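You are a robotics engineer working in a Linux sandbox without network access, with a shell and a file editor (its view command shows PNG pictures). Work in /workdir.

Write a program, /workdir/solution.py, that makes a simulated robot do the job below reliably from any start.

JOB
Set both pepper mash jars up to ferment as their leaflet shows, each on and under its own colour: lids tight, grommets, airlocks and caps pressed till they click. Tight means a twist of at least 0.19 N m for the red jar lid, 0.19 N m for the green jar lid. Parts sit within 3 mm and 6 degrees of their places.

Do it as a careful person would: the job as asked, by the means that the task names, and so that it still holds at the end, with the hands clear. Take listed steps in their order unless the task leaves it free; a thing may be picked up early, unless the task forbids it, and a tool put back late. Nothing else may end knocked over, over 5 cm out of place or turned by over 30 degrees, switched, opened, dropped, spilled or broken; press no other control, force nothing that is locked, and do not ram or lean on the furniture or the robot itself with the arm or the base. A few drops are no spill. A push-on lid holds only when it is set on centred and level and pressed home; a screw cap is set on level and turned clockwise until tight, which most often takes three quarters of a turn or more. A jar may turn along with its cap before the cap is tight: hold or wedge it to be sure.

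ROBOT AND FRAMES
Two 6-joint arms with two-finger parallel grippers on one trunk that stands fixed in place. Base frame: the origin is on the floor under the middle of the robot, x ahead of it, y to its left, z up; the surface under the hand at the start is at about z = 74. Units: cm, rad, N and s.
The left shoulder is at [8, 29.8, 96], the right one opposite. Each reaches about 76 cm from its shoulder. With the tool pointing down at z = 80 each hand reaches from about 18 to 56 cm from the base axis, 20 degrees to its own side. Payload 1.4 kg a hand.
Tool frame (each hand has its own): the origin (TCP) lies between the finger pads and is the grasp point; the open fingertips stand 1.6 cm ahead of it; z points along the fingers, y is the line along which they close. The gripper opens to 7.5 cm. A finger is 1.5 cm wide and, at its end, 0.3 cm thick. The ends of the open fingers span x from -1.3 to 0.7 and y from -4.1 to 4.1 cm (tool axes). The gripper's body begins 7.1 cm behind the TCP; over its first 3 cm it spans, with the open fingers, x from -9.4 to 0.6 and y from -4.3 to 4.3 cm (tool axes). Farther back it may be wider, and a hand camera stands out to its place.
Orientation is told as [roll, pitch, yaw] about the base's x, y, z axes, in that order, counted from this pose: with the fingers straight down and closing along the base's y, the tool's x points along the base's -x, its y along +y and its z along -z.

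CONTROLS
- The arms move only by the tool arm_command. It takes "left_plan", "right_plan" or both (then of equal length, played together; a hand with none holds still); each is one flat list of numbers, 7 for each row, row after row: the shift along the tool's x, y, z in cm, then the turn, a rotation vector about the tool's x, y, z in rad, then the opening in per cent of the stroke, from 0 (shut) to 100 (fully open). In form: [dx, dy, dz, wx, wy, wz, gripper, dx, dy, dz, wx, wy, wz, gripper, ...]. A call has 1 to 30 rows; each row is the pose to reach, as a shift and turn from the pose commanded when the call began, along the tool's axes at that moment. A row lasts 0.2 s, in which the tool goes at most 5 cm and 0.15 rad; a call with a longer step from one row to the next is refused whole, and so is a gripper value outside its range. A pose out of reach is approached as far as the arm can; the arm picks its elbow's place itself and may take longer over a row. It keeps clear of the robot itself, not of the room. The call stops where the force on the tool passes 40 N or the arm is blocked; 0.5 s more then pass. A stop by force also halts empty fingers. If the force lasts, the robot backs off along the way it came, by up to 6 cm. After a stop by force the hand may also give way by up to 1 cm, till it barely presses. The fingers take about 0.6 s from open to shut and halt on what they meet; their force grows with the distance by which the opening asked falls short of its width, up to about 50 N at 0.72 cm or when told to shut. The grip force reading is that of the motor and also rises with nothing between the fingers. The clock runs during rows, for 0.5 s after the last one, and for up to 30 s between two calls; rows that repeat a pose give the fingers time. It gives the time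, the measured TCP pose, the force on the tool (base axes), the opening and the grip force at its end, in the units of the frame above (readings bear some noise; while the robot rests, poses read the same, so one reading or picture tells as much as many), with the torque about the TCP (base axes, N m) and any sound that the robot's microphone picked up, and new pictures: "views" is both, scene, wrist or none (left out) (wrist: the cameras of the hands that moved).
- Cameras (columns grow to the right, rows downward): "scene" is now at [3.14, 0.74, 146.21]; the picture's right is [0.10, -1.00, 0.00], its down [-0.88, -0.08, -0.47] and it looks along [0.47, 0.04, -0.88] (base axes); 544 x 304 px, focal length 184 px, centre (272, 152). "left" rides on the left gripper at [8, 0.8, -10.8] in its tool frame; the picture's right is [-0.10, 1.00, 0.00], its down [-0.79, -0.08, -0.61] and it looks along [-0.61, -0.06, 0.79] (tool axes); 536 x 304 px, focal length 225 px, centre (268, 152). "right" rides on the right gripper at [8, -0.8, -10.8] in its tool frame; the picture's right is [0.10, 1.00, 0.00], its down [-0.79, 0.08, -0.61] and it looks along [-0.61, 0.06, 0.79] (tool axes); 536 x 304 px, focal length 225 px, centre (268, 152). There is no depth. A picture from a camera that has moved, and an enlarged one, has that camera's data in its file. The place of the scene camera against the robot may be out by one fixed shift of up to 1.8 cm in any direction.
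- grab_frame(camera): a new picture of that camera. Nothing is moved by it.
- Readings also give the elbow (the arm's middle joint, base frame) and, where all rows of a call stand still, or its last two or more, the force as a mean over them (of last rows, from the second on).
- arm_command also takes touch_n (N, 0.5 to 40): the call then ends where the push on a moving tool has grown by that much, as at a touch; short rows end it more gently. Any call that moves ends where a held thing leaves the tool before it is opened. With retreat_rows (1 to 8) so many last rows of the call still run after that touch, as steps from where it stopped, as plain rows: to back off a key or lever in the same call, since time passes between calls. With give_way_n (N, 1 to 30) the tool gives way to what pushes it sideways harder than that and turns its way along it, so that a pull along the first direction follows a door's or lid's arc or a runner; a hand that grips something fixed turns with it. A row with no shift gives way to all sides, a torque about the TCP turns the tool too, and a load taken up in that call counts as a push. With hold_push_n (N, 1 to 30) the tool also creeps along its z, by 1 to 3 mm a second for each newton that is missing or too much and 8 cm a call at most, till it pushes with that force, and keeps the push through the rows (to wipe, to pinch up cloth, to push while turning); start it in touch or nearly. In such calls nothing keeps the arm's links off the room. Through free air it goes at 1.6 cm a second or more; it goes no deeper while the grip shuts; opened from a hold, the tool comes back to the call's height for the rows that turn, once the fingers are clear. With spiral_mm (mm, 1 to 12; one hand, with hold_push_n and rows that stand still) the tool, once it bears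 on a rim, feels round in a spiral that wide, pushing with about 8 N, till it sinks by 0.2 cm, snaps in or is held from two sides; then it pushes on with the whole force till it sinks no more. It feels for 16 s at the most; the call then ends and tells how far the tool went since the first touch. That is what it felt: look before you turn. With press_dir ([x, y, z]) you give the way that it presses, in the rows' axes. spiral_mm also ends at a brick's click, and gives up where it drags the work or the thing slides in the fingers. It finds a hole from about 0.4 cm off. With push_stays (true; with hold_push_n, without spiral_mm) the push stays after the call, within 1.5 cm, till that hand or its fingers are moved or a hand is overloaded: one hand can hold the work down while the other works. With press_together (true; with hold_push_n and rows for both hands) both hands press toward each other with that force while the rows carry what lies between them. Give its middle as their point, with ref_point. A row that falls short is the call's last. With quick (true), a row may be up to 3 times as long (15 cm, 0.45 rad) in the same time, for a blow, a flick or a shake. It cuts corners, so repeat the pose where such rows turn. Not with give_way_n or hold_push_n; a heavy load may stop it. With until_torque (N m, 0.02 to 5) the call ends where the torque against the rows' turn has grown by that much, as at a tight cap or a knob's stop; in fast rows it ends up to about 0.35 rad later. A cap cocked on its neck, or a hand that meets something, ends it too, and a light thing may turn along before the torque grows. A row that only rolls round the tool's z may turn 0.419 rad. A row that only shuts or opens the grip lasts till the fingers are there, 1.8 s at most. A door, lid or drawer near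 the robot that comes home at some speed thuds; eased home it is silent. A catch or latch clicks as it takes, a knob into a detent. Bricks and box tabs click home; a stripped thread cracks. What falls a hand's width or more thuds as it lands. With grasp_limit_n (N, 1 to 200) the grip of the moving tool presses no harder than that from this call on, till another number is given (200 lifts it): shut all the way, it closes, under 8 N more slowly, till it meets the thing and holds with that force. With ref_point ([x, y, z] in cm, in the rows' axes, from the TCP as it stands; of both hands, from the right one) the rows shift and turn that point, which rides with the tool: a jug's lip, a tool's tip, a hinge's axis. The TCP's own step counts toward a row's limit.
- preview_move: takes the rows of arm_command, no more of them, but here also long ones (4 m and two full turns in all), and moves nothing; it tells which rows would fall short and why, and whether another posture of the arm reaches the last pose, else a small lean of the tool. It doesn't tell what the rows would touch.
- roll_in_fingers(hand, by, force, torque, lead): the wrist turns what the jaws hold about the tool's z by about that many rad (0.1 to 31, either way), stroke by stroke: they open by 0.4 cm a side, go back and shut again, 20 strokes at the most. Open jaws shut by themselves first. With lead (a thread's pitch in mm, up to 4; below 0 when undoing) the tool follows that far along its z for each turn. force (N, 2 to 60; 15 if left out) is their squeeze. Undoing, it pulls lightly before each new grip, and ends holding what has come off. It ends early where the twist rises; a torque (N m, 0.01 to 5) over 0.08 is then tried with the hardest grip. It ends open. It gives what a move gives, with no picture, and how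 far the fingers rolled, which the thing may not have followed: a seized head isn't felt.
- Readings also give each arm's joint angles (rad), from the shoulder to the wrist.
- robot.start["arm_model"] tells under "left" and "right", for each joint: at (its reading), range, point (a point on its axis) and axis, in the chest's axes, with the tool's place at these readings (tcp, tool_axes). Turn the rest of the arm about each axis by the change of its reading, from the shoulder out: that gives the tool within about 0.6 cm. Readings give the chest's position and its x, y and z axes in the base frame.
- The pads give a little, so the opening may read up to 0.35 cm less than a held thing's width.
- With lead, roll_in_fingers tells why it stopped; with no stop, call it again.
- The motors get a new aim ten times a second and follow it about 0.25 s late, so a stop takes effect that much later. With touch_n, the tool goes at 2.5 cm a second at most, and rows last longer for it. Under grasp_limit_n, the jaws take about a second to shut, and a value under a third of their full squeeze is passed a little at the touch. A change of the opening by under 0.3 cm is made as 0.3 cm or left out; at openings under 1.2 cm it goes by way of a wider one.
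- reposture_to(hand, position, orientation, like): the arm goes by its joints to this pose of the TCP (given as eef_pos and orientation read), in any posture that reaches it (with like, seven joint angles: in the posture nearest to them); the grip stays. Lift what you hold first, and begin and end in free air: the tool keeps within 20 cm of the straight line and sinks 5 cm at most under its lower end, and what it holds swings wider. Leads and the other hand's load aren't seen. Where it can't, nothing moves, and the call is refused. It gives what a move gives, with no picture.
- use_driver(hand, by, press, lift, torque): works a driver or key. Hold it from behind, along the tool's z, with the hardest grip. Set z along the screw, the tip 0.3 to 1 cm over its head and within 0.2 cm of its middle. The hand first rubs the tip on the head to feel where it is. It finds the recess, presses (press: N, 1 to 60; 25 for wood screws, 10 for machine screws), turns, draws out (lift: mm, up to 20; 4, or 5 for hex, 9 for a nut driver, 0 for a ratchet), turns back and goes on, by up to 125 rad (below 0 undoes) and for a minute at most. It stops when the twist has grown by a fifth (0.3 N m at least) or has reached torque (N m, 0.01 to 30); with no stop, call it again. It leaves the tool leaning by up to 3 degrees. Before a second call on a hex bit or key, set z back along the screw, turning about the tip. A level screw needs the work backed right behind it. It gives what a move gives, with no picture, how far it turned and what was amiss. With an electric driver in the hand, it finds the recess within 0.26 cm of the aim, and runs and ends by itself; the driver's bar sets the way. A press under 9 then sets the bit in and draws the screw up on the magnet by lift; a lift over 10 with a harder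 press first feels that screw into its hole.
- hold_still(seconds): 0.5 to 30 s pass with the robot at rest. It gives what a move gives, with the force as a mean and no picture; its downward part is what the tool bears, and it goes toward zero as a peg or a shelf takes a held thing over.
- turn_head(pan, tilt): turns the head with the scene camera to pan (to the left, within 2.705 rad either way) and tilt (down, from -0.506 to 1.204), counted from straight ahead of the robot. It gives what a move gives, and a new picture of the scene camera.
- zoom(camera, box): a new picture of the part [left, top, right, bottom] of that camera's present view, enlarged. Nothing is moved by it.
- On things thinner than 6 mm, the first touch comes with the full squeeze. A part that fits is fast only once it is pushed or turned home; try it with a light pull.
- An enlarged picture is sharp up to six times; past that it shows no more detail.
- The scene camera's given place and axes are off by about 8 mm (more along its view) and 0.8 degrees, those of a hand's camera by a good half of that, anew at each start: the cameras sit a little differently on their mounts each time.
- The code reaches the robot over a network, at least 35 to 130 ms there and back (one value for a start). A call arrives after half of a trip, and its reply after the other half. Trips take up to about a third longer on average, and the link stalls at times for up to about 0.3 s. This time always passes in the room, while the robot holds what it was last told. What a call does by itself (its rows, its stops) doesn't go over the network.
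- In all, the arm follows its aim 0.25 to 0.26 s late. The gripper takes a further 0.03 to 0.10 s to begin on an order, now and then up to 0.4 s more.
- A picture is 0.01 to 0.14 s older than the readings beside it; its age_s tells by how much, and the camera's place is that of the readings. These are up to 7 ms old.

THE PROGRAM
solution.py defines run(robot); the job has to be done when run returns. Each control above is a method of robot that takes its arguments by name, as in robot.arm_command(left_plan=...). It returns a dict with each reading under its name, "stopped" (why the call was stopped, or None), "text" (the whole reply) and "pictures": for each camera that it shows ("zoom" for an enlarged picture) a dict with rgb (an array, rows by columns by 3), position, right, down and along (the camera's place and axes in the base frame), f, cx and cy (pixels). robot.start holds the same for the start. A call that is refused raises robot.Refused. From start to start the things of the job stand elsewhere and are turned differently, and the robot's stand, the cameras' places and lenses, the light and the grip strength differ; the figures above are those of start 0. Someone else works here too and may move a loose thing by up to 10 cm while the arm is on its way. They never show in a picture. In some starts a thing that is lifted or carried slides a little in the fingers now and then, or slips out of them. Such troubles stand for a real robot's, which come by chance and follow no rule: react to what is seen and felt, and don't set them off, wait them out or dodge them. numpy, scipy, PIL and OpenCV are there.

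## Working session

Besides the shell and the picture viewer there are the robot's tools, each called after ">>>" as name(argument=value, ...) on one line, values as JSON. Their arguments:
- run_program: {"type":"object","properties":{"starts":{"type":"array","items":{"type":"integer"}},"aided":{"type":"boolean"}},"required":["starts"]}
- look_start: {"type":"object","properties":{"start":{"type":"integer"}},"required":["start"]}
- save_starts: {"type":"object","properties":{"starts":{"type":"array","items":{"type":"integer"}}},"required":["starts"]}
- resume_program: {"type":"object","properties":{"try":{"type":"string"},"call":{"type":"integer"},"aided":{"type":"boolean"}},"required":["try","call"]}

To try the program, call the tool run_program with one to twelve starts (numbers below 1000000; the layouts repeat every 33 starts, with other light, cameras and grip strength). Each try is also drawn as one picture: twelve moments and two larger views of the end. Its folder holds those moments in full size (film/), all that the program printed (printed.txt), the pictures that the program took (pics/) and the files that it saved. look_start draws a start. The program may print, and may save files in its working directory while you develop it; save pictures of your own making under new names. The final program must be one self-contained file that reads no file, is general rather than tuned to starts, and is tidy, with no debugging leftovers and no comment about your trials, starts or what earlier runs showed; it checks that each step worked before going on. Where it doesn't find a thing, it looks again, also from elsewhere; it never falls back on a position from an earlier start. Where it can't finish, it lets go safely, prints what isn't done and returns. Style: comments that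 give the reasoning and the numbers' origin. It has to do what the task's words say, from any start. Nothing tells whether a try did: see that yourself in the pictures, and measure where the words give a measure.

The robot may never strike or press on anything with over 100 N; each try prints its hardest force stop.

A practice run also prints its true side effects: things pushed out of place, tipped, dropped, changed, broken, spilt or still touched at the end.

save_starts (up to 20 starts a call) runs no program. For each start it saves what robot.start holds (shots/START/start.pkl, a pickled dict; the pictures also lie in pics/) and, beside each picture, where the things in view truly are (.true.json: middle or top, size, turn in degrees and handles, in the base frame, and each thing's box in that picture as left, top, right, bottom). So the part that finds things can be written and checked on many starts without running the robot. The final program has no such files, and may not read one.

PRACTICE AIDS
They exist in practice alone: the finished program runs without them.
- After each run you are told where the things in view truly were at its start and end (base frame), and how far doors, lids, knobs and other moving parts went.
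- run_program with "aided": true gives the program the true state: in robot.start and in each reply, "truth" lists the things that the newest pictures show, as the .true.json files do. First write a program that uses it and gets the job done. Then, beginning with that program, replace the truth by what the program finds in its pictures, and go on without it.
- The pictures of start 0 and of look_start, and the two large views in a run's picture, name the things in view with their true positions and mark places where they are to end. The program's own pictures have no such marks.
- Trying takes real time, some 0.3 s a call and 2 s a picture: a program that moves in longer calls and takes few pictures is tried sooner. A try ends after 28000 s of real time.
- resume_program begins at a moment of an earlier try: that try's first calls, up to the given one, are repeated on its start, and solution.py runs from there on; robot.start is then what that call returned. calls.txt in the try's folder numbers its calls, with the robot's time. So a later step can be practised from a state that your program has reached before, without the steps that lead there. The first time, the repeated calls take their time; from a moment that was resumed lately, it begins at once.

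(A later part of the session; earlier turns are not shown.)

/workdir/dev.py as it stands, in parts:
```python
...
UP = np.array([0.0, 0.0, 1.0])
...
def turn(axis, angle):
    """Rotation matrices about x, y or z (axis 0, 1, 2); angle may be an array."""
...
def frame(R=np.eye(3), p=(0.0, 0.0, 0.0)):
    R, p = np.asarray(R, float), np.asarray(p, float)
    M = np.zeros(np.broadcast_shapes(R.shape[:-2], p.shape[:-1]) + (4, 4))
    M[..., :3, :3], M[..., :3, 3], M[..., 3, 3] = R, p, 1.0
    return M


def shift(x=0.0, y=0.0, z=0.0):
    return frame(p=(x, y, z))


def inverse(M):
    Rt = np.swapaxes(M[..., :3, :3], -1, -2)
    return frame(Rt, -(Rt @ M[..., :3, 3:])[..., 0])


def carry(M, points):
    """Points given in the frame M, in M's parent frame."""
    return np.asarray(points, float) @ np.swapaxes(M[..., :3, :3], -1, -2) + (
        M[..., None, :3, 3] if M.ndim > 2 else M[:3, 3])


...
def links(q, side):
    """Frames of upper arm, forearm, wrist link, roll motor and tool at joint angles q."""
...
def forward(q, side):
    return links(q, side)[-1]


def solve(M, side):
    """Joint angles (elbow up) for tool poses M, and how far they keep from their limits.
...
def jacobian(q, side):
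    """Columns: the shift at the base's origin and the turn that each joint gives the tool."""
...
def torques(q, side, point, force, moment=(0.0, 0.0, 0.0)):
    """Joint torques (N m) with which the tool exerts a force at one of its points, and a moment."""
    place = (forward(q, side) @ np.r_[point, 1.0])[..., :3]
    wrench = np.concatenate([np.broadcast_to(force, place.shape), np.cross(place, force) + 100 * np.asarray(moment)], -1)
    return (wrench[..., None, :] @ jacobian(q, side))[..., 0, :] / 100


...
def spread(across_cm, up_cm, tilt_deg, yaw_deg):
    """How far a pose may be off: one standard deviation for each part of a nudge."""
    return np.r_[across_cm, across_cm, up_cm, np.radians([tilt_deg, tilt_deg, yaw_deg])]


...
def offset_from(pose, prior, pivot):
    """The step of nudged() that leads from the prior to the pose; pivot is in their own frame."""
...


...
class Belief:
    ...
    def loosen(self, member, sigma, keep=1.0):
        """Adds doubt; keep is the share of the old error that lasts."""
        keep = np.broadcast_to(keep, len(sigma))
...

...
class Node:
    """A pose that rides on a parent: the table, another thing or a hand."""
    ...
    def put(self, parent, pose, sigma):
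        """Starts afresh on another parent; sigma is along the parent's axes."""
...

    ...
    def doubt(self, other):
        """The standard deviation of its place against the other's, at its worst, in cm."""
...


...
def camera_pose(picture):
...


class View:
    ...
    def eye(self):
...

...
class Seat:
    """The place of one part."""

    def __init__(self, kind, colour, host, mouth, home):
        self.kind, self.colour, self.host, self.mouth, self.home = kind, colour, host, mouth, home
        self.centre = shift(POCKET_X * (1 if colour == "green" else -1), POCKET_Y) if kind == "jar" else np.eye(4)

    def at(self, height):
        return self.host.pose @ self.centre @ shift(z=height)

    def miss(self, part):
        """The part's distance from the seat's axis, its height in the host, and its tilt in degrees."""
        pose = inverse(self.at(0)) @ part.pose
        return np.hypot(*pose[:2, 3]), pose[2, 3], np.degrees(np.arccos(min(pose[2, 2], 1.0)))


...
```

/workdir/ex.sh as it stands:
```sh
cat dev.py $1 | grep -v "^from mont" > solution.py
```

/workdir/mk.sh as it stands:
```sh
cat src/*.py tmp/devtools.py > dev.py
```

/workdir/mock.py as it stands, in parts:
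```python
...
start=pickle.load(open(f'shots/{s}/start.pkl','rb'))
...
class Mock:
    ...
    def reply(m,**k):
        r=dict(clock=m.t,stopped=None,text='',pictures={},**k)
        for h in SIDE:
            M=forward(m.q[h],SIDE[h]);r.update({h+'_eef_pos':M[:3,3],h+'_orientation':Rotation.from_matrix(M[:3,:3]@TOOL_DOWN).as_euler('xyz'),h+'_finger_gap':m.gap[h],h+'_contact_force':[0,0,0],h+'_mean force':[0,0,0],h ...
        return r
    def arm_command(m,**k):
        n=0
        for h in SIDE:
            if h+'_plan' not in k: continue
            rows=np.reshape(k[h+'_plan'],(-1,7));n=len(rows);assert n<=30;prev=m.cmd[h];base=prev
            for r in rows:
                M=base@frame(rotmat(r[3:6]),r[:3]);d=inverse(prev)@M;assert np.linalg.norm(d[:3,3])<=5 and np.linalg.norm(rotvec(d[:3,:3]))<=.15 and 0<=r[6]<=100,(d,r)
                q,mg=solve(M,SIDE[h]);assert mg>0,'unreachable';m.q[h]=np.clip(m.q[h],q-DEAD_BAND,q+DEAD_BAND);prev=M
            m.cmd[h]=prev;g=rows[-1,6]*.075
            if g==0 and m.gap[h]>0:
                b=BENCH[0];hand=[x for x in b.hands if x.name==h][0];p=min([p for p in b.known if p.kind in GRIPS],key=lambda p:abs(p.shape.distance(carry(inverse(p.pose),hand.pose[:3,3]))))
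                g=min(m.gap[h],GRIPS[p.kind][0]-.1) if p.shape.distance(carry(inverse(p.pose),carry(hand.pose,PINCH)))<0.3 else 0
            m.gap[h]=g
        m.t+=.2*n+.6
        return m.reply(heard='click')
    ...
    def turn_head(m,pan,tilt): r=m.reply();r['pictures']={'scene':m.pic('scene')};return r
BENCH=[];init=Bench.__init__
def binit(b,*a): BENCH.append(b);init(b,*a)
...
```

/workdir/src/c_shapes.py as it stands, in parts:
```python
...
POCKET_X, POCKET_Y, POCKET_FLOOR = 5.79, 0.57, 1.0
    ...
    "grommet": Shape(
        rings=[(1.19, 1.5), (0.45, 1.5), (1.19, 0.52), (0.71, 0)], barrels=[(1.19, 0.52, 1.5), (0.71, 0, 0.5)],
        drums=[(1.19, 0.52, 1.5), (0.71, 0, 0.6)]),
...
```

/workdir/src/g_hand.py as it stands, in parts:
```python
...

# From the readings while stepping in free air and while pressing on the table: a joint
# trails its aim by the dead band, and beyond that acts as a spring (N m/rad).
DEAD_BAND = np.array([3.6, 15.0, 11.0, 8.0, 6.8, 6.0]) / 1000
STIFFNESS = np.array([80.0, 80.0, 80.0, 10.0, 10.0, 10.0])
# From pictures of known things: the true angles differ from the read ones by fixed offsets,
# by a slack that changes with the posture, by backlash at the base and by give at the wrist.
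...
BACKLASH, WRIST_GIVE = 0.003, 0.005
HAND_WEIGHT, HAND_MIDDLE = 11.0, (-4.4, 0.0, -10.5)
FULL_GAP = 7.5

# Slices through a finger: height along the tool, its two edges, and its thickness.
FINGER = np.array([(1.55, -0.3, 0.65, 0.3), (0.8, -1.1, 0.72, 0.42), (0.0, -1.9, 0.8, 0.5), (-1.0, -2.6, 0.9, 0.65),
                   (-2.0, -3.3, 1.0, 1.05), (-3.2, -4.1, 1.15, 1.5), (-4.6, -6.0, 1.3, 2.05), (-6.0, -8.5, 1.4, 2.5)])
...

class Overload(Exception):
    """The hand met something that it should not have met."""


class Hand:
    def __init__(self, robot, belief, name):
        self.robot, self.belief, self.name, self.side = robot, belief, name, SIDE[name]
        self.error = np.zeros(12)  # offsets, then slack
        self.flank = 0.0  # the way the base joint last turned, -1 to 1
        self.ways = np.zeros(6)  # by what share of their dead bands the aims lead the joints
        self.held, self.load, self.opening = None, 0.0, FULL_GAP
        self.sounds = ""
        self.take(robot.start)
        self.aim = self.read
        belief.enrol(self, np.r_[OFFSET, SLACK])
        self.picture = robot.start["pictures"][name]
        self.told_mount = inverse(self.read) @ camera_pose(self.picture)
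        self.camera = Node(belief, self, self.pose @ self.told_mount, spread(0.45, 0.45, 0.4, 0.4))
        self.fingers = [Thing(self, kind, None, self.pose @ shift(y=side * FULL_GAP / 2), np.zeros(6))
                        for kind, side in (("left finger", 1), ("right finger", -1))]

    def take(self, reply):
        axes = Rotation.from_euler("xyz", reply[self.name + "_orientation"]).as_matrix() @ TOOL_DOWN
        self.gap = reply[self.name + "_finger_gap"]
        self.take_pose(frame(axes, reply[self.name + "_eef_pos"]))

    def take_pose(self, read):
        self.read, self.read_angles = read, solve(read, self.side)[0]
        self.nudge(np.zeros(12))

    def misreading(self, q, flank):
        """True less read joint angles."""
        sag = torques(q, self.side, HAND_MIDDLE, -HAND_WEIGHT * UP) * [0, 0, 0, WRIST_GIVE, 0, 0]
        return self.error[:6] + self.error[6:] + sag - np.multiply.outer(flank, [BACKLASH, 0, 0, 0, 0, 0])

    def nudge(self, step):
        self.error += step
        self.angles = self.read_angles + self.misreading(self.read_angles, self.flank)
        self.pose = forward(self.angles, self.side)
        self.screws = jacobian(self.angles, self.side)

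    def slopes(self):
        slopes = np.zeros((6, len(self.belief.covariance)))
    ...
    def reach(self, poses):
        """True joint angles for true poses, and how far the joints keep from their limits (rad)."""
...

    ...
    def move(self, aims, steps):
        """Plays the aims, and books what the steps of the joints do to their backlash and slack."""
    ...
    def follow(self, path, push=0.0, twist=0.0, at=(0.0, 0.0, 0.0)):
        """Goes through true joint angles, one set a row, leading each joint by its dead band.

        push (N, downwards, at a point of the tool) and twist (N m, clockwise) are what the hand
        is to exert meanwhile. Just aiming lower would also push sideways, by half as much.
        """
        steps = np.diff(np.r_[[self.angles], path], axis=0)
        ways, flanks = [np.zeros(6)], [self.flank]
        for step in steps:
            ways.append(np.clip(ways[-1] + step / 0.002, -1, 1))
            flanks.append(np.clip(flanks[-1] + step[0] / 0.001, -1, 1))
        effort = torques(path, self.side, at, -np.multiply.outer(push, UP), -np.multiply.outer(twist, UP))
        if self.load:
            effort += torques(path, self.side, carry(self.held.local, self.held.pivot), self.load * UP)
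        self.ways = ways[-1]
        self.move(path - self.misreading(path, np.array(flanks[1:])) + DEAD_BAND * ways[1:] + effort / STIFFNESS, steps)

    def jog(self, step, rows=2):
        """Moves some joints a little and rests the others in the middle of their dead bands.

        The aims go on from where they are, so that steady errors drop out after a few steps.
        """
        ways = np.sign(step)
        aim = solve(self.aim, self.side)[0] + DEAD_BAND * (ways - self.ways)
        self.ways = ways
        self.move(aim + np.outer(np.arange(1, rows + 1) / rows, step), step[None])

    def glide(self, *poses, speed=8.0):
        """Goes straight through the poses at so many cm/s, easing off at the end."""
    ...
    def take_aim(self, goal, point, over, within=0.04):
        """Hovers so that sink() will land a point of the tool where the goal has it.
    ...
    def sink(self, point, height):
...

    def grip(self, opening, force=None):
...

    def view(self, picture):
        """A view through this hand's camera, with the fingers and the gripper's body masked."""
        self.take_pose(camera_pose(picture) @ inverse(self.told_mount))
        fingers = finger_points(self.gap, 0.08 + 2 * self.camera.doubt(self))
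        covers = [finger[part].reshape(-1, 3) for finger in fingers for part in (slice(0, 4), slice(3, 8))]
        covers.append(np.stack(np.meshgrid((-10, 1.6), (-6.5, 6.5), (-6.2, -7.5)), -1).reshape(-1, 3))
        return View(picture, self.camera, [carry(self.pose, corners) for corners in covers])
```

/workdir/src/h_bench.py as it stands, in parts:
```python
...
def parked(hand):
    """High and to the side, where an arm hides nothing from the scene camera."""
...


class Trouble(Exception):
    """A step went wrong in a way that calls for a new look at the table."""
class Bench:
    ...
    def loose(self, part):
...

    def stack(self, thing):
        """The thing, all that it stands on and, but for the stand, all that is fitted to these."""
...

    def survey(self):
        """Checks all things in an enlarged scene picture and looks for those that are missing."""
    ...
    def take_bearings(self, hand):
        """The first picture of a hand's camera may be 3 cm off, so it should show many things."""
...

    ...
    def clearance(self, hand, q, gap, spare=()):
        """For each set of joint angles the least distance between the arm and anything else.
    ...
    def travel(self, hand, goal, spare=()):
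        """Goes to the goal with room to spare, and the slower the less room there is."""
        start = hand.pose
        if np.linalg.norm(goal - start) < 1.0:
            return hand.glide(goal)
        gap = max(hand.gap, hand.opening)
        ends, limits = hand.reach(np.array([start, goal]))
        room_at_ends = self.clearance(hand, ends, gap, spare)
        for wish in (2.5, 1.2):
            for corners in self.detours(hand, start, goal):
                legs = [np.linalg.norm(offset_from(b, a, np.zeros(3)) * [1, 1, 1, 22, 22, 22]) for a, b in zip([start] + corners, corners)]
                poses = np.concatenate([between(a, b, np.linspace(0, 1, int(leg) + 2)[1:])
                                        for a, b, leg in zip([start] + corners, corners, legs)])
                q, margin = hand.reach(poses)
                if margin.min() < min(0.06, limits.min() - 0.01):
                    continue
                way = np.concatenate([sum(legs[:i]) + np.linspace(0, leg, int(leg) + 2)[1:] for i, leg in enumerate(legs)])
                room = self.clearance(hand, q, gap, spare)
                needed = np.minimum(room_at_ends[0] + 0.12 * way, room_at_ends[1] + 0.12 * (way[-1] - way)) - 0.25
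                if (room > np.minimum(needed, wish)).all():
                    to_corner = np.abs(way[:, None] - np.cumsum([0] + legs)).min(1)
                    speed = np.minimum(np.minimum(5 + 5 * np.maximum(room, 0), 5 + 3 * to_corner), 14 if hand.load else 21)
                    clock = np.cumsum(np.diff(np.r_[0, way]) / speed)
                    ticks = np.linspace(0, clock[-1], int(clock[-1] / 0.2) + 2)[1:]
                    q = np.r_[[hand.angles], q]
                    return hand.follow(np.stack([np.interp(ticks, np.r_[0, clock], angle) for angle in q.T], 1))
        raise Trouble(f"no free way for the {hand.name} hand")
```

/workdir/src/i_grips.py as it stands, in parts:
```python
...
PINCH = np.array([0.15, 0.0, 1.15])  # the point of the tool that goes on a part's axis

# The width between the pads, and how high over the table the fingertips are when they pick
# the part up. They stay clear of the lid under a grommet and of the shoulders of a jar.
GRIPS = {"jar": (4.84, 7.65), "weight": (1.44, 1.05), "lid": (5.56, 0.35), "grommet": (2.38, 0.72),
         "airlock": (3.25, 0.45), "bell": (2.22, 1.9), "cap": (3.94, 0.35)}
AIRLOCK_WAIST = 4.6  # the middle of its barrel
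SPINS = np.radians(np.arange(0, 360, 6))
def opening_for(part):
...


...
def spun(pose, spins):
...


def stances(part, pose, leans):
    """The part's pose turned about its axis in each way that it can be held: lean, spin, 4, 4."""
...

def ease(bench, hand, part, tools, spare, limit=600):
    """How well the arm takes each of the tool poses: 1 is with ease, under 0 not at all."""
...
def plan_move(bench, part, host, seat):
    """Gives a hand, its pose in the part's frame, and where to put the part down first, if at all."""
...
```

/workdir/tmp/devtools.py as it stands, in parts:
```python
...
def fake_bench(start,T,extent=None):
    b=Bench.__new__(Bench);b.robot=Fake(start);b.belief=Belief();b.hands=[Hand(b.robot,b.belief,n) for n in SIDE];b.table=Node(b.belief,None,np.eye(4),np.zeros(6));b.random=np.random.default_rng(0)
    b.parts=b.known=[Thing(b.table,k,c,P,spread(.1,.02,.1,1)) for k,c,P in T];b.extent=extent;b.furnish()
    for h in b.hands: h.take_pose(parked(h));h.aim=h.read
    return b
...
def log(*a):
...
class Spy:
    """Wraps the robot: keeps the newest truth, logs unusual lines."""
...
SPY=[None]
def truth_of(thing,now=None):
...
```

```bash
cd /workdir && python3 - <<'E'
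s=open('src/g_hand.py').read()
s=s.replace('''# From the readings while stepping in free air and while pressing on the table: a joint
# trails its aim by the dead band, and beyond that acts as a spring (N m/rad).
DEAD_BAND = np.array([3.6, 15.0, 11.0, 8.0, 6.8, 6.0]) / 1000
STIFFNESS = np.array([80.0, 80.0, 80.0, 10.0, 10.0, 10.0])
''','''# From the readings while stepping in free air and while pressing on the table: a joint is a
# spring (N m/rad) with friction (N m), which grows by a twelfth of the torque that it bears.
STIFFNESS = np.array([80.0, 80.0, 80.0, 10.0, 10.0, 10.0])
FRICTION, FRICTION_SHARE = np.array([0.28, 0.26, 0.28, 0.05, 0.055, 0.055]), 0.085
''')
s=s.replace('''HAND_WEIGHT, HAND_MIDDLE = 11.0, (-4.4, 0.0, -10.5)
FULL_GAP = 7.5
''','''FULL_GAP = 7.5
# Rough weights: the link (see links()), how many joints carry it, its middle, and newtons.
WEIGHTS = [(0, 2, (0, 0, 13), 14.0), (1, 3, (0, 0, 12), 10.0), (2, 4, (0, 0, 4), 7.0), (4, 6, (-4.4, 0, -10.5), 11.0)]
''')
s=s.replace('''class Overload(Exception):''','''def own_weight(q, side):
    """The torques (N m) with which the joints hold the arm up."""
    frames, screws, total = links(q, side), jacobian(q, side), 0.0
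    for link, joints, middle, weight in WEIGHTS:
        lever = np.cross((frames[link] @ np.r_[middle, 1.0])[..., :3], UP)
        total = total + weight * (np.arange(6) < joints) * (screws[..., 2, :] + (lever[..., None] * screws[..., 3:, :]).sum(-2)) / 100
    return total


class Overload(Exception):''')
i=s.index('    def take(self');j=s.index('    def nudge(self')
s=s[:i]+'''    def take(self, reply):
        """The joint angles are read more finely than the tool's orientation."""
        self.gap = reply[self.name + "_finger_gap"]
        self.force, self.moment = np.array(reply[self.name + "_contact_force"]), np.array(reply[self.name + "_moment"])
        self.read_angles = np.delete(reply[self.name + "_joint angles"], 2)
        self.read = forward(self.read_angles, self.side)
        self.nudge(np.zeros(12))

    def misreading(self, q, flank):
        """True less read joint angles."""
        sag = own_weight(q, self.side) * [0, 0, 0, -WRIST_GIVE, 0, 0]
        return self.error[:6] + self.error[6:] + sag - np.multiply.outer(flank, [BACKLASH, 0, 0, 0, 0, 0])

    def dead_band(self, q, effort=0.0):
        """How far each joint trails its aim."""
        return (FRICTION + FRICTION_SHARE * np.abs(own_weight(q, self.side) + effort)) / STIFFNESS

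    def burden(self, q):
        return torques(q, self.side, carry(self.held.local, self.held.pivot), self.load * UP) if self.load else 0.0

'''+s[j:]
s=s.replace('''        if self.load:
            effort += torques(path, self.side, carry(self.held.local, self.held.pivot), self.load * UP)
        self.ways = ways[-1]
        self.move(path - self.misreading(path, np.array(flanks[1:])) + DEAD_BAND * ways[1:] + effort / STIFFNESS, steps)
''','''        effort += self.burden(path)
        leads = self.dead_band(path, effort) * ways[1:]
        self.lead = leads[-1]
        self.move(path - self.misreading(path, np.array(flanks[1:])) + leads + effort / STIFFNESS, steps)
''')
s=s.replace('''        ways = np.sign(step)
        aim = solve(self.aim, self.side)[0] + DEAD_BAND * (ways - self.ways)
        self.ways = ways
''','''        lead = 0.9 * np.sign(step) * self.dead_band(self.angles, self.burden(self.angles))
        aim = solve(self.aim, self.side)[0] + lead - self.lead
        self.lead = lead
''')
s=s.replace("        self.ways = np.zeros(6)  # by what share of their dead bands the aims lead the joints\n","        self.lead = np.zeros(6)  # the part of the aims that is to overcome friction\n")
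s=s.replace("        self.take_pose(camera_pose(picture) @ inverse(self.told_mount))\n","")
s=s.replace('''        self.told_mount = inverse(self.read) @ camera_pose(self.picture)
        self.camera = Node(belief, self, self.pose @ self.told_mount, spread(0.45, 0.45, 0.4, 0.4))
''','''        mount = inverse(self.read) @ camera_pose(self.picture)
        self.camera = Node(belief, self, self.pose @ mount, spread(0.45, 0.45, 0.4, 0.4))
''')
open('src/g_hand.py','w').write(s)
s=open('src/c_shapes.py').read()
s=s.replace("(1.19, 1.5), (0.45, 1.5)","(1.19, 1.5), (0.54, 1.5)")
open('src/c_shapes.py','w').write(s)
s=open('src/i_grips.py').read()
s=s.replace('''# The width between the pads, and how high over the table the fingertips are when they pick
# the part up. They stay clear of the lid under a grommet and of the shoulders of a jar.
GRIPS = {"jar": (4.84, 7.65), "weight": (1.44, 1.05), "lid": (5.56, 0.35), "grommet": (2.38, 0.72),
         "airlock": (3.25, 0.45), "bell": (2.22, 1.9), "cap": (3.94, 0.35)}''','''# The width between the pads, how high over the table the fingertips are when they pick the
# part up, and their squeeze in N. They stay clear of the lid under a grommet and of the
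# shoulders of a jar. The full squeeze would flatten a grommet to half its width.
GRIPS = {"jar": (4.84, 7.65, 50), "weight": (1.44, 1.05, 30), "lid": (5.56, 0.35, 50), "grommet": (2.38, 0.72, 6),
         "airlock": (3.25, 0.45, 40), "bell": (2.22, 1.9, 15), "cap": (3.94, 0.35, 20)}''')
open('src/i_grips.py','w').write(s)
s=open('src/h_bench.py').read()
s=s.replace('''        if np.linalg.norm(goal - start) < 1.0:
            return hand.glide(goal)
''','''        if np.linalg.norm(offset_from(goal, start, np.zeros(3)) * [1, 1, 1, 22, 22, 22]) < 1.0:
            return
''').replace('''        room_at_ends = self.clearance(hand, ends, gap, spare)
''','''        room_at_ends = self.clearance(hand, ends, gap, spare)
        if limits[1] < 0 or room_at_ends[1] < -0.2:
            raise Trouble(f"no room for the {hand.name} hand")
''').replace("if np.linalg.norm(offset_from(goal, start, np.zeros(3)) * [1, 1, 1, 22, 22, 22]) < 1.0:","if np.linalg.norm(offset_from(goal, start, np.zeros(3)) * [1, 1, 1, 22, 22, 22]) < 1.2:")
open('src/h_bench.py','w').write(s)

s=open('tmp/devtools.py').read()
s=s.replace("h.take_pose(parked(h));h.aim=h.read","h.read_angles=solve(parked(h),h.side)[0];h.aim=h.read=parked(h);h.nudge(np.zeros(12))")
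open('tmp/devtools.py','w').write(s)
s=open('mock.py').read()
s=s.replace("m.q[h]=np.clip(m.q[h],q-DEAD_BAND,q+DEAD_BAND)","hd=[x for x in BENCH[0].hands if x.name==h][0];q=q-EFF[0]/STIFFNESS;db=hd.dead_band(q,EFF[0]);m.q[h]=np.clip(m.q[h],q-db,q+db)")
s=s.replace("h+'_finger_gap':m.gap[h],","h+'_finger_gap':m.gap[h],h+'_joint angles':np.insert(m.q[h],2,0).round(3).tolist(),")
s=s.replace("h+'_moment':[0,0,0]","h+'_moment':[0,0,.1 if m.t%60<50 else .6]")
s=s.replace("BENCH=[];","""EFF=[0];_fo=Hand.follow
def fo(h,path,push=0.,twist=0.,at=(0,0,0)):
    EFF[0]=h.burden(path[-1]);return _fo(h,path,0.,0.,at)
Hand.follow=fo
BENCH=[];""")
open('mock.py','w').write(s)
E
cat > src/j_job.py <<'E'


# ---------------------------------------------------------------------------
# Picking a part up and putting it down
# ---------------------------------------------------------------------------

SEEN = 0.25  # the least share of met edges for a thing that is where it is thought to be
JAR_WEIGHT = 2.9  # N, from how far the joints give under it; the other parts are too light to tell


def lookout(bench, hand, grip):
    """A pose back from the grip that shows the part, with the fingers higher than any loose jar."""
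    poses = np.array([shift(z=up) @ grip @ shift(z=-back) for back in (7, 10, 13, 16) for up in (0, 2, 4, 6)])
    q, margin = hand.reach(poses)
    room = bench.clearance(hand, q, hand.opening)
    score = np.minimum(margin / 0.15, 1) + np.minimum(room / 2.5, 1) + np.minimum(poses[:, 2, 3] - 86, 0) / 6
    score -= np.linalg.norm(poses[:, :3, 3] - grip[:3, 3], axis=1) / 50 + 9 * ((margin < 0.03) | (room < 0.3))
    return poses[np.argmax(score)]


def close_on(bench, hand, part):
    width, _, squeeze = GRIPS[part.kind]
    hand.grip(0, squeeze)
    if not 0.6 < hand.gap / width < 1.15:
        hand.grip(opening_for(part))
        raise Trouble(f"the fingers missed the {part.name}")
    centred = inverse(hand.pose) @ part.pose
    centred[1, 3] -= carry(centred, part.pivot)[1]
    part.put(hand, hand.pose @ centred, np.r_[0.15, 0.05, 0.15, np.radians([1.5, 2.5, 1.5])])
    hand.held = part


def pick_up(bench, hand, part, hold):
    if part.doubt(hand) > 1.2:
        bench.take_bearings(hand)
    hand.opening = opening_for(part)
    bench.travel(hand, lookout(bench, hand, part.pose @ hold))
    bench.belief.loosen(part, spread(0.15, 0, 0, 2))
    if bench.look(hand, part, wide=True).get(part, 0) < SEEN:
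        raise Trouble(f"the {part.name} is not where it was")
    bench.travel(hand, shift(z=0.7) @ part.pose @ hold, [bench.top])
    if bench.look(hand, part).get(part, 0) < SEEN:
        raise Trouble(f"the {part.name} is not where it was")
    hand.take_aim(part.pose @ hold, PINCH, 0.7, within=0.08)
    height = carry(part.pose @ hold, PINCH)[2]
    for _ in range(3):
        if abs(carry(hand.pose, PINCH)[2] - height) > 0.12:
            hand.sink(PINCH, height)
    close_on(bench, hand, part)
    hand.load = JAR_WEIGHT * (part.kind == "jar")
    hand.glide(shift(z=2.5) @ hand.pose, speed=5)
    bench.look(hand, part)


def let_go(bench, hand, parent, sigma, by=1.3):
    part = hand.held
    pose = part.pose
    hand.grip(GRIPS[part.kind][0] + by)
    hand.held, hand.load = None, 0.0
    part.put(parent, pose, sigma)


def withdraw(bench, hand):
    hand.glide(shift(z=2.0) @ hand.pose @ shift(z=-1.5), speed=6)


def put_down(bench, hand, part, spot):
    tools = stances(part, spot, np.array([-part.local[0, 2]]))[0] @ inverse(part.local)
    tool = tools[np.argmax(ease(bench, hand, part, tools, [bench.top]))]
    bench.travel(hand, shift(z=2.0) @ tool)
    hand.load = 0.0
    hand.glide(shift(z=-0.1) @ tool, speed=3)
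    let_go(bench, hand, bench.table, np.zeros(6))
    part.put(bench.table, tool @ inverse(hand.pose) @ part.pose, spread(0.3, 0.02, 0.2, 6))
    withdraw(bench, hand)


def fetch(bench, seat):
    """Gives a hand that holds the part for the seat in such a way that it reaches the seat."""
    for _ in range(4):
        parts = [part for part in bench.known if part.kind == seat.kind and part.colour in (seat.colour, None)
                 and bench.loose(part)]
        if not parts:
            raise Trouble(f"no {seat.kind} is to be seen")
        part = min(parts, key=lambda part: np.linalg.norm(part.middle - seat.at(0)[:3, 3]))
        hand, hold, spot = plan_move(bench, part, seat.host, seat.at(seat.home))
        for other in bench.hands:
            if other is not hand:
                bench.travel(other, parked(other))
        pick_up(bench, hand, part, hold)
        if spot is None:
            return hand
        put_down(bench, hand, part, spot)
    raise Trouble(f"no grip on the {part.name} reaches its place")
E
cat > src/k_fit.py <<'E'


# ---------------------------------------------------------------------------
# Fitting a part
# ---------------------------------------------------------------------------

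# The leaflet's steps: the part, what it goes on, and the height of its bottom over that
# thing's bottom where it first can touch and where it is home.
STEPS = [("jar", "stand", 3.15, 1.2), ("weight", "jar", 9.15, 5.75), ("lid", "jar", 9.15, 8.3),
         ("grommet", "lid", 1.73, 1.21), ("airlock", "grommet", 1.5, -0.17), ("bell", "airlock", 6.7, 2.8),
         ("cap", "airlock", 6.7, 5.4)]
TIP = np.array([0.2, 0.0, 1.55])  # between the ends of the fingers
# Where a part is tried in turn, in cm from where the pictures put its seat.
PECKS = [(r * np.cos(a), r * np.sin(a)) for r, a in zip([0, 0] + [0.1] * 4 + [0.17] * 6, np.arange(12) * 2.4)]


class Seat:
    """The place of one part."""

    def __init__(self, kind, colour, host, mouth, home):
        self.kind, self.colour, self.host, self.mouth, self.home = kind, colour, host, mouth, home
        self.centre = shift(POCKET_X * (1 if colour == "green" else -1), POCKET_Y) if kind == "jar" else np.eye(4)
        self.part = None

    def at(self, height):
        return self.host.pose @ self.centre @ shift(z=height)

    def miss(self, part):
        """The part's distance from the seat's axis, its height in the host, and its tilt in degrees."""
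        pose = inverse(self.at(0)) @ part.pose
        return np.hypot(*pose[:2, 3]), pose[2, 3], np.degrees(np.arccos(min(pose[2, 2], 1.0)))


class Fitting:
    """One hand at work on the part that it has brought to a seat."""

    def __init__(self, bench, hand, seat):
        self.bench, self.hand, self.seat, self.part = bench, hand, seat, hand.held
        self.hold = inverse(self.part.local)
        self.stack = bench.stack(seat.host)
        spins = np.arange(4) * np.pi / 2 if seat.kind == "jar" else SPINS
        score = np.minimum(*[ease(bench, hand, self.part, spun(seat.at(height), spins) @ self.hold, self.stack)
                             for height in (seat.home, seat.mouth + 1.5)])
        if seat.kind == "lid":  # as long a stroke as the arm makes with ease
            strokes = np.minimum.accumulate([np.roll(score, steps) for steps in range(19)])
            steps = max(np.count_nonzero(strokes.max(1) > 0.45) - 1, 4)
            score, self.stroke = strokes[steps], steps * SPINS[1]
        if score.max() <= 0:
            raise Trouble(f"the hand can't bring the {self.part.name} to its place")
        self.spin = spins[np.argmax(score)]

    def tool(self, height, turned=0.0):
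        """The tool's pose with the part at that height, and turned clockwise by so much."""
        if self.hand.held:
            self.hold = inverse(self.part.local)
        return spun(self.seat.at(height), self.spin - turned) @ self.hold

    @property
    def bottom(self):
        return inverse(self.hold)[:3, 3]

    @property
    def height(self):
        return self.seat.miss(self.part)[1]

    def look(self, wide=False):
        met = self.bench.look(self.hand, self.part, self.seat.host, wide=wide)
        return met

    def shaken(self):
        """After a touch, the part may have slid in the fingers and the stand on the table."""
        belief = self.bench.belief
        belief.loosen(self.part, spread(0.05, 0.05, 1, 1))
        for thing in set(self.stack):
            if thing.kind in ("stand", "jar"):
                belief.loosen(thing, spread(0.04, 0, 0.3 * (thing.kind == "jar"), 0.4))

    def approach(self):
        self.bench.travel(self.hand, self.tool(self.seat.mouth + 1.6))
        self.bench.belief.loosen(self.part, np.r_[0.15, 0.02, 0.15, np.radians([1, 3, 1])])
        self.look(wide=True)

    def enter(self, depth, pecks=PECKS):
        """Lowers the part into the mouth. If it stays on the rim, it is lifted and tried a little aside."""
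        hand, mouth = self.hand, self.seat.mouth
        for aside in pecks:
            hand.glide(self.tool(mouth + 0.5), speed=3)
            self.look()
            hand.take_aim(shift(*aside) @ self.tool(mouth), self.bottom, 0.5)
            hand.sink(self.bottom, self.seat.at(mouth - depth - 0.5)[2, 3])
            if self.height < mouth - depth:
                return True
            self.shaken()
        return False

    def press(self, point, forces):
        """Pushes down at a point of the tool, harder step by step, till something clicks."""
        hand, before = self.hand, 0.0
        hand.sounds = ""
        pose = hand.pose
        for force in forces:
            pose = shift(z=carry(hand.pose, point)[2] - carry(pose, point)[2] - 0.15) @ pose
            hand.follow(np.tile(hand.reach(pose)[0], (3, 1)), push=np.linspace(before, force, 4)[1:], at=point)
            before = force
            if "click" in hand.sounds:
                break
        hand.follow(np.tile(hand.angles, (3, 1)), push=np.linspace(before, 0, 4)[1:], at=point)
        self.shaken()
        return "click" in hand.sounds

    def press_with_tips(self, gap):
        hand, part = self.hand, self.part
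        top = carry(part.pose, (0, 0, part.shape.high[2]))
        pose = frame(hand.pose[:3, :3], top - hand.pose[:3, :3] @ TIP)
        hand.glide(shift(z=0.9) @ pose, speed=4)
        self.look()
        hand.grip(gap, 200)
        pose[:3, 3] += carry(part.pose, (0, 0, part.shape.high[2])) - top
        hand.take_aim(shift(z=0.15) @ pose, TIP, 0.7, within=0.08)
        hand.sink(TIP, top[2] - 0.3)
        return self.press(TIP, FORCES)

    def twist(self):
        hand = self.hand
        return (hand.moment + np.cross(hand.pose[:3, 3] - self.part.middle, hand.force) / 100)[2]

    def screw(self):
        hand, turned, total = self.hand, 0.0, 0.0
        while total < 4 * np.pi:
            if turned > self.stroke - 0.1:
                hand.follow(np.tile(hand.angles, (2, 1)), push=[4, 0], at=self.bottom)
                self.shaken()
                self.look()
                let_go(self.bench, hand, self.seat.host, spread(0.05, 0.05, 0.5, 1), by=2)
                hand.follow(hand.reach(self.tool(self.height, np.linspace(turned, 0, int(turned / 0.13) + 2)[1:]))[0])
                close_on(self.bench, hand, self.part)
                self.part.pose = self.part.pose @ frame(turn(2, turned))
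                turned = 0.0
            step = min(0.21, self.stroke - turned)
            hand.follow(hand.reach(self.tool(self.height, turned + step * np.array([0.5, 1.0])))[0], push=8, at=self.bottom)
            turned, total = turned + step, total + step
            if self.twist() > 0.45:
                break
        hand.follow(np.tile(hand.angles, (2, 1)), push=[4, 0], at=self.bottom)

    def release(self, by=1.3):
        let_go(self.bench, self.hand, self.seat.host, spread(0.1, 0.2, 2, 1), by)

    def leave(self):
        withdraw(self.bench, self.hand)
        self.look()


FORCES = (4, 8, 12, 16, 20, 24)


def fit_part(bench, seat):
    hand = fetch(bench, seat)
    work = Fitting(bench, hand, seat)
    work.approach()
    part, kind = work.part, seat.kind
    if kind == "jar":
        work.enter(0.5)
        hand.load = 0.0
        hand.glide(work.tool(seat.home - 0.1), speed=1.5)
        work.shaken()
        work.look()
        work.release()
    elif kind in ("weight", "bell"):
        work.enter(0.5)
        hand.glide(work.tool({"weight": 7.7, "bell": 5.05}[kind]), speed=1.5)
        work.look()
        work.release(0.6)
        part.put(seat.host, seat.at(seat.home), spread(0.2, 0.4, 2, 1))
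    elif kind == "lid":
        work.enter(0.5)
        hand.glide(work.tool(seat.home - 0.1), speed=1.5)
        work.screw()
        work.look()
        work.release(2)
    else:
        work.enter(0.25, PECKS[:3])
        work.look()
        if kind == "airlock":
            work.press(work.bottom, FORCES)
            work.look()
            work.release()
        else:
            work.press(work.bottom, FORCES[:1])
            work.look()
            work.release()
            work.press_with_tips(1.3)
    work.leave()
    seat.part = part
E
cat > tmp/e5.py <<'E'
def wrapm(cls,name,after):
    f=getattr(cls,name)
    def g(s,*a,**k):
        c=SPY[0].calls;r=f(s,*a,**k);after(s,r,SPY[0].calls-c,*a);return r
    setattr(cls,name,g)
def rep(tag,w,m=None):
    part,seat,hand=w.part,w.seat,w.hand
    d=(inverse(seat.at(0))@part.pose);e=part.middle-seat.at(0)[:3,3];tp,th=truth_of(part),truth_of(seat.host);s=''
    if tp and th and m is not None:
        o=carry(frame(turn(2,np.radians(th['yaw']))),seat.centre[:3,3]);s='| true %s z %.2f tilt %s/%s'%((np.array(tp['centre'])-th['centre']-o)[:2],tp['foot_top_z'][0]-th['foot_top_z'][0],tp['tilt'],th['tilt'])
        if part.kind=='lid': s+=' yaw %d %d'%(tp['yaw'],th['yaw'])
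    log('  %s t%.0f est %s z %.2f tilt %.1f %s'%(tag,SPY[0].clock,e[:2],d[2,3],seat.miss(part)[2],s),'' if m is None else '#%d met %.2f %.2f'%(NV[0],m.get(part,-1),m.get(seat.host,-1)))
W=[None]
wrapm(Fitting,'__init__',lambda s,r,c,*a:(W.__setitem__(0,s),log(s.part.name,s.hand.name,np.array(plan_move.last),'gap',s.hand.gap,getattr(s,'stroke',''))))
wrapm(Fitting,'look',lambda s,r,c,*a:rep('look',s,r))
wrapm(Hand,'sink',lambda s,r,c,*a:W[0] and s.held is W[0].part and rep('sunk(%d) lag2 %d'%(AIM[0],1000*(solve(s.aim,s.side)[0]-s.read_angles-s.lead-s.burden(s.angles)/STIFFNESS)[1]),W[0]))
AIM=[0];wrapm(Hand,'take_aim',lambda s,r,c,*a:AIM.__setitem__(0,c))
wrapm(Fitting,'twist',lambda s,r,c,*a:log('    twist %.2f z %.2f'%(r,s.height),s.hand.moment))
_fo=Hand.follow
def fo(s,path,push=0.,twist=0.,at=(0,0,0)):
    r=_fo(s,path,push,twist,at)
    if np.ndim(push) and push[-1]>0: log('    push',push[-1],'F',s.force,'z %.2f'%(carry(s.pose,at)[2]-W[0].seat.at(0)[2,3]),((s.angles-path[-1])*1e3).round(),'off %.1f'%np.linalg.norm((s.aim-s.read)[:3,3]))
    return r
Hand.follow=fo
def run(robot):
    robot=Spy(robot);b=Bench(robot);log('known',len(b.known),b.extent)
    got={('stand',c):b.parts[1] for c in ('red','green')}
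    col='red' if robot.start['right_eef_pos'][0]*100%2<1 else 'green'
    for kind,hk,mouth,home in STEPS:
        seat=Seat(kind,col,got[hk,col],mouth,home)
        for k in range(3):
            try: fit_part(b,seat);break
            except Trouble as e:
                log('TROUBLE',e)
                if any(h.held for h in b.hands): return
                b.survey()
        else: return
        got[kind,col]=seat.part
E
sh mk.sh; sh ex.sh tmp/e5.py; ./py mock.py 7; grep -v "heard\|twist" /tmp/mock/log.txt | cut -c1-150 | tail -32
```

```text
sim 154 s, 54 pictures, real 16 s
known 18 (array([ 24.75, -26.5 ]), array([87.5 , 47.25]))
green jar right [ 1. 25.  1.  1.] gap 4.74 
  look t19 est [0.03 0.01] z 4.74 tilt 0.1  #8 met 0.80 0.80
  look t20 est [0.04 0.02] z 3.69 tilt 0.1  #9 met 0.80 0.80
  sunk(1) lag2 0 t23 est [-0.18 -0.15] z 2.31 tilt 0.9  
  look t25 est [ 0.   -0.01] z 1.09 tilt 0.1  #10 met 0.80 0.80
  look t27 est [ 0.   -0.01] z 1.09 tilt 0.1  #11 met 0.80 0.80
weight left [ 0.99 20.    1.    1.  ] gap 1.34 
  look t59 est [0.04 0.01] z 10.72 tilt 0.0  #18 met 0.80 0.80
  look t60 est [0.01 0.03] z 9.60 tilt 0.1  #19 met 0.80 0.80
  sunk(1) lag2 1 t63 est [-0.14  0.1 ] z 8.34 tilt 1.0  
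  look t64 est [-0.    0.02] z 7.67 tilt 0.1  #20 met 0.80 0.80
  look t66 est [ 0.01 -0.01] z 5.75 tilt 0.0  #21 met 0.80 0.80
green lid left [ 0.97 25.    0.98  1.  ] gap 5.46 1.88
  look t81 est [0.03 0.02] z 10.83 tilt 0.1  #25 met 0.80 0.80
  look t83 est [0.02 0.03] z 9.60 tilt 0.1  #26 met 0.80 0.80
  sunk(1) lag2 1 t85 est [-0.13  0.13] z 8.31 tilt 1.0  
  look t96 est [0.03 0.04] z 7.87 tilt 0.0  #27 met 0.80 0.80
  look t111 est [0.01 0.02] z 7.58 tilt 0.1  #28 met 0.80 0.80
  look t114 est [0.01 0.02] z 7.58 tilt 0.1  #29 met 0.80 0.80
green grommet left [ 0.99 20.    0.98  1.  ] gap 2.28 
  look t128 est [-0.01  0.02] z 3.29 tilt 0.1  #33 met 0.80 0.80
  look t129 est [0.01 0.01] z 2.21 tilt 0.0  #34 met 0.80 0.80
  sunk(1) lag2 1 t132 est [-0.12  0.08] z 1.14 tilt 0.8  
  look t132 est [-0.12  0.08] z 1.14 tilt 0.8  #35 met 0.80 0.80
  look t134 est [-0.13  0.09] z 1.02 tilt 0.8  #36 met 0.80 0.80
  look t136 est [-0.13  0.09] z 1.02 tilt 0.8  #37 met 0.80 0.80
  look t143 est [-0.13  0.09] z 1.02 tilt 0.8  #38 met 0.80 0.80
TROUBLE no room for the left hand
```

```bash
cd /workdir && sed -i "s/log('TROUBLE',e)/log('TROUBLE',e,[f.name for f in __import__('traceback').extract_tb(e.__traceback__)][2:])/" tmp/e5.py && sh ex.sh tmp/e5.py; ./py mock.py 7; grep -v "heard\|twist" /tmp/mock/log.txt | cut -c1-150 | tail -2;  ./py mock.py 4; grep -v "heard\|twist" /tmp/mock/log.txt | cut -c1-150 | tail -2
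```

```text
sim 154 s, 54 pictures, real 18 s
  look t143 est [-0.13  0.09] z 1.02 tilt 0.8  #38 met 0.80 0.80
TROUBLE no room for the left hand ['fetch', 'put_down', 'travel']
sim 221 s, 82 pictures, real 19 s
  look t214 est [0.13 0.07] z 5.93 tilt 0.7  #61 met 0.80 0.80
  look t220 est [0.13 0.07] z 5.93 tilt 0.7  #62 met 0.80 0.80
```

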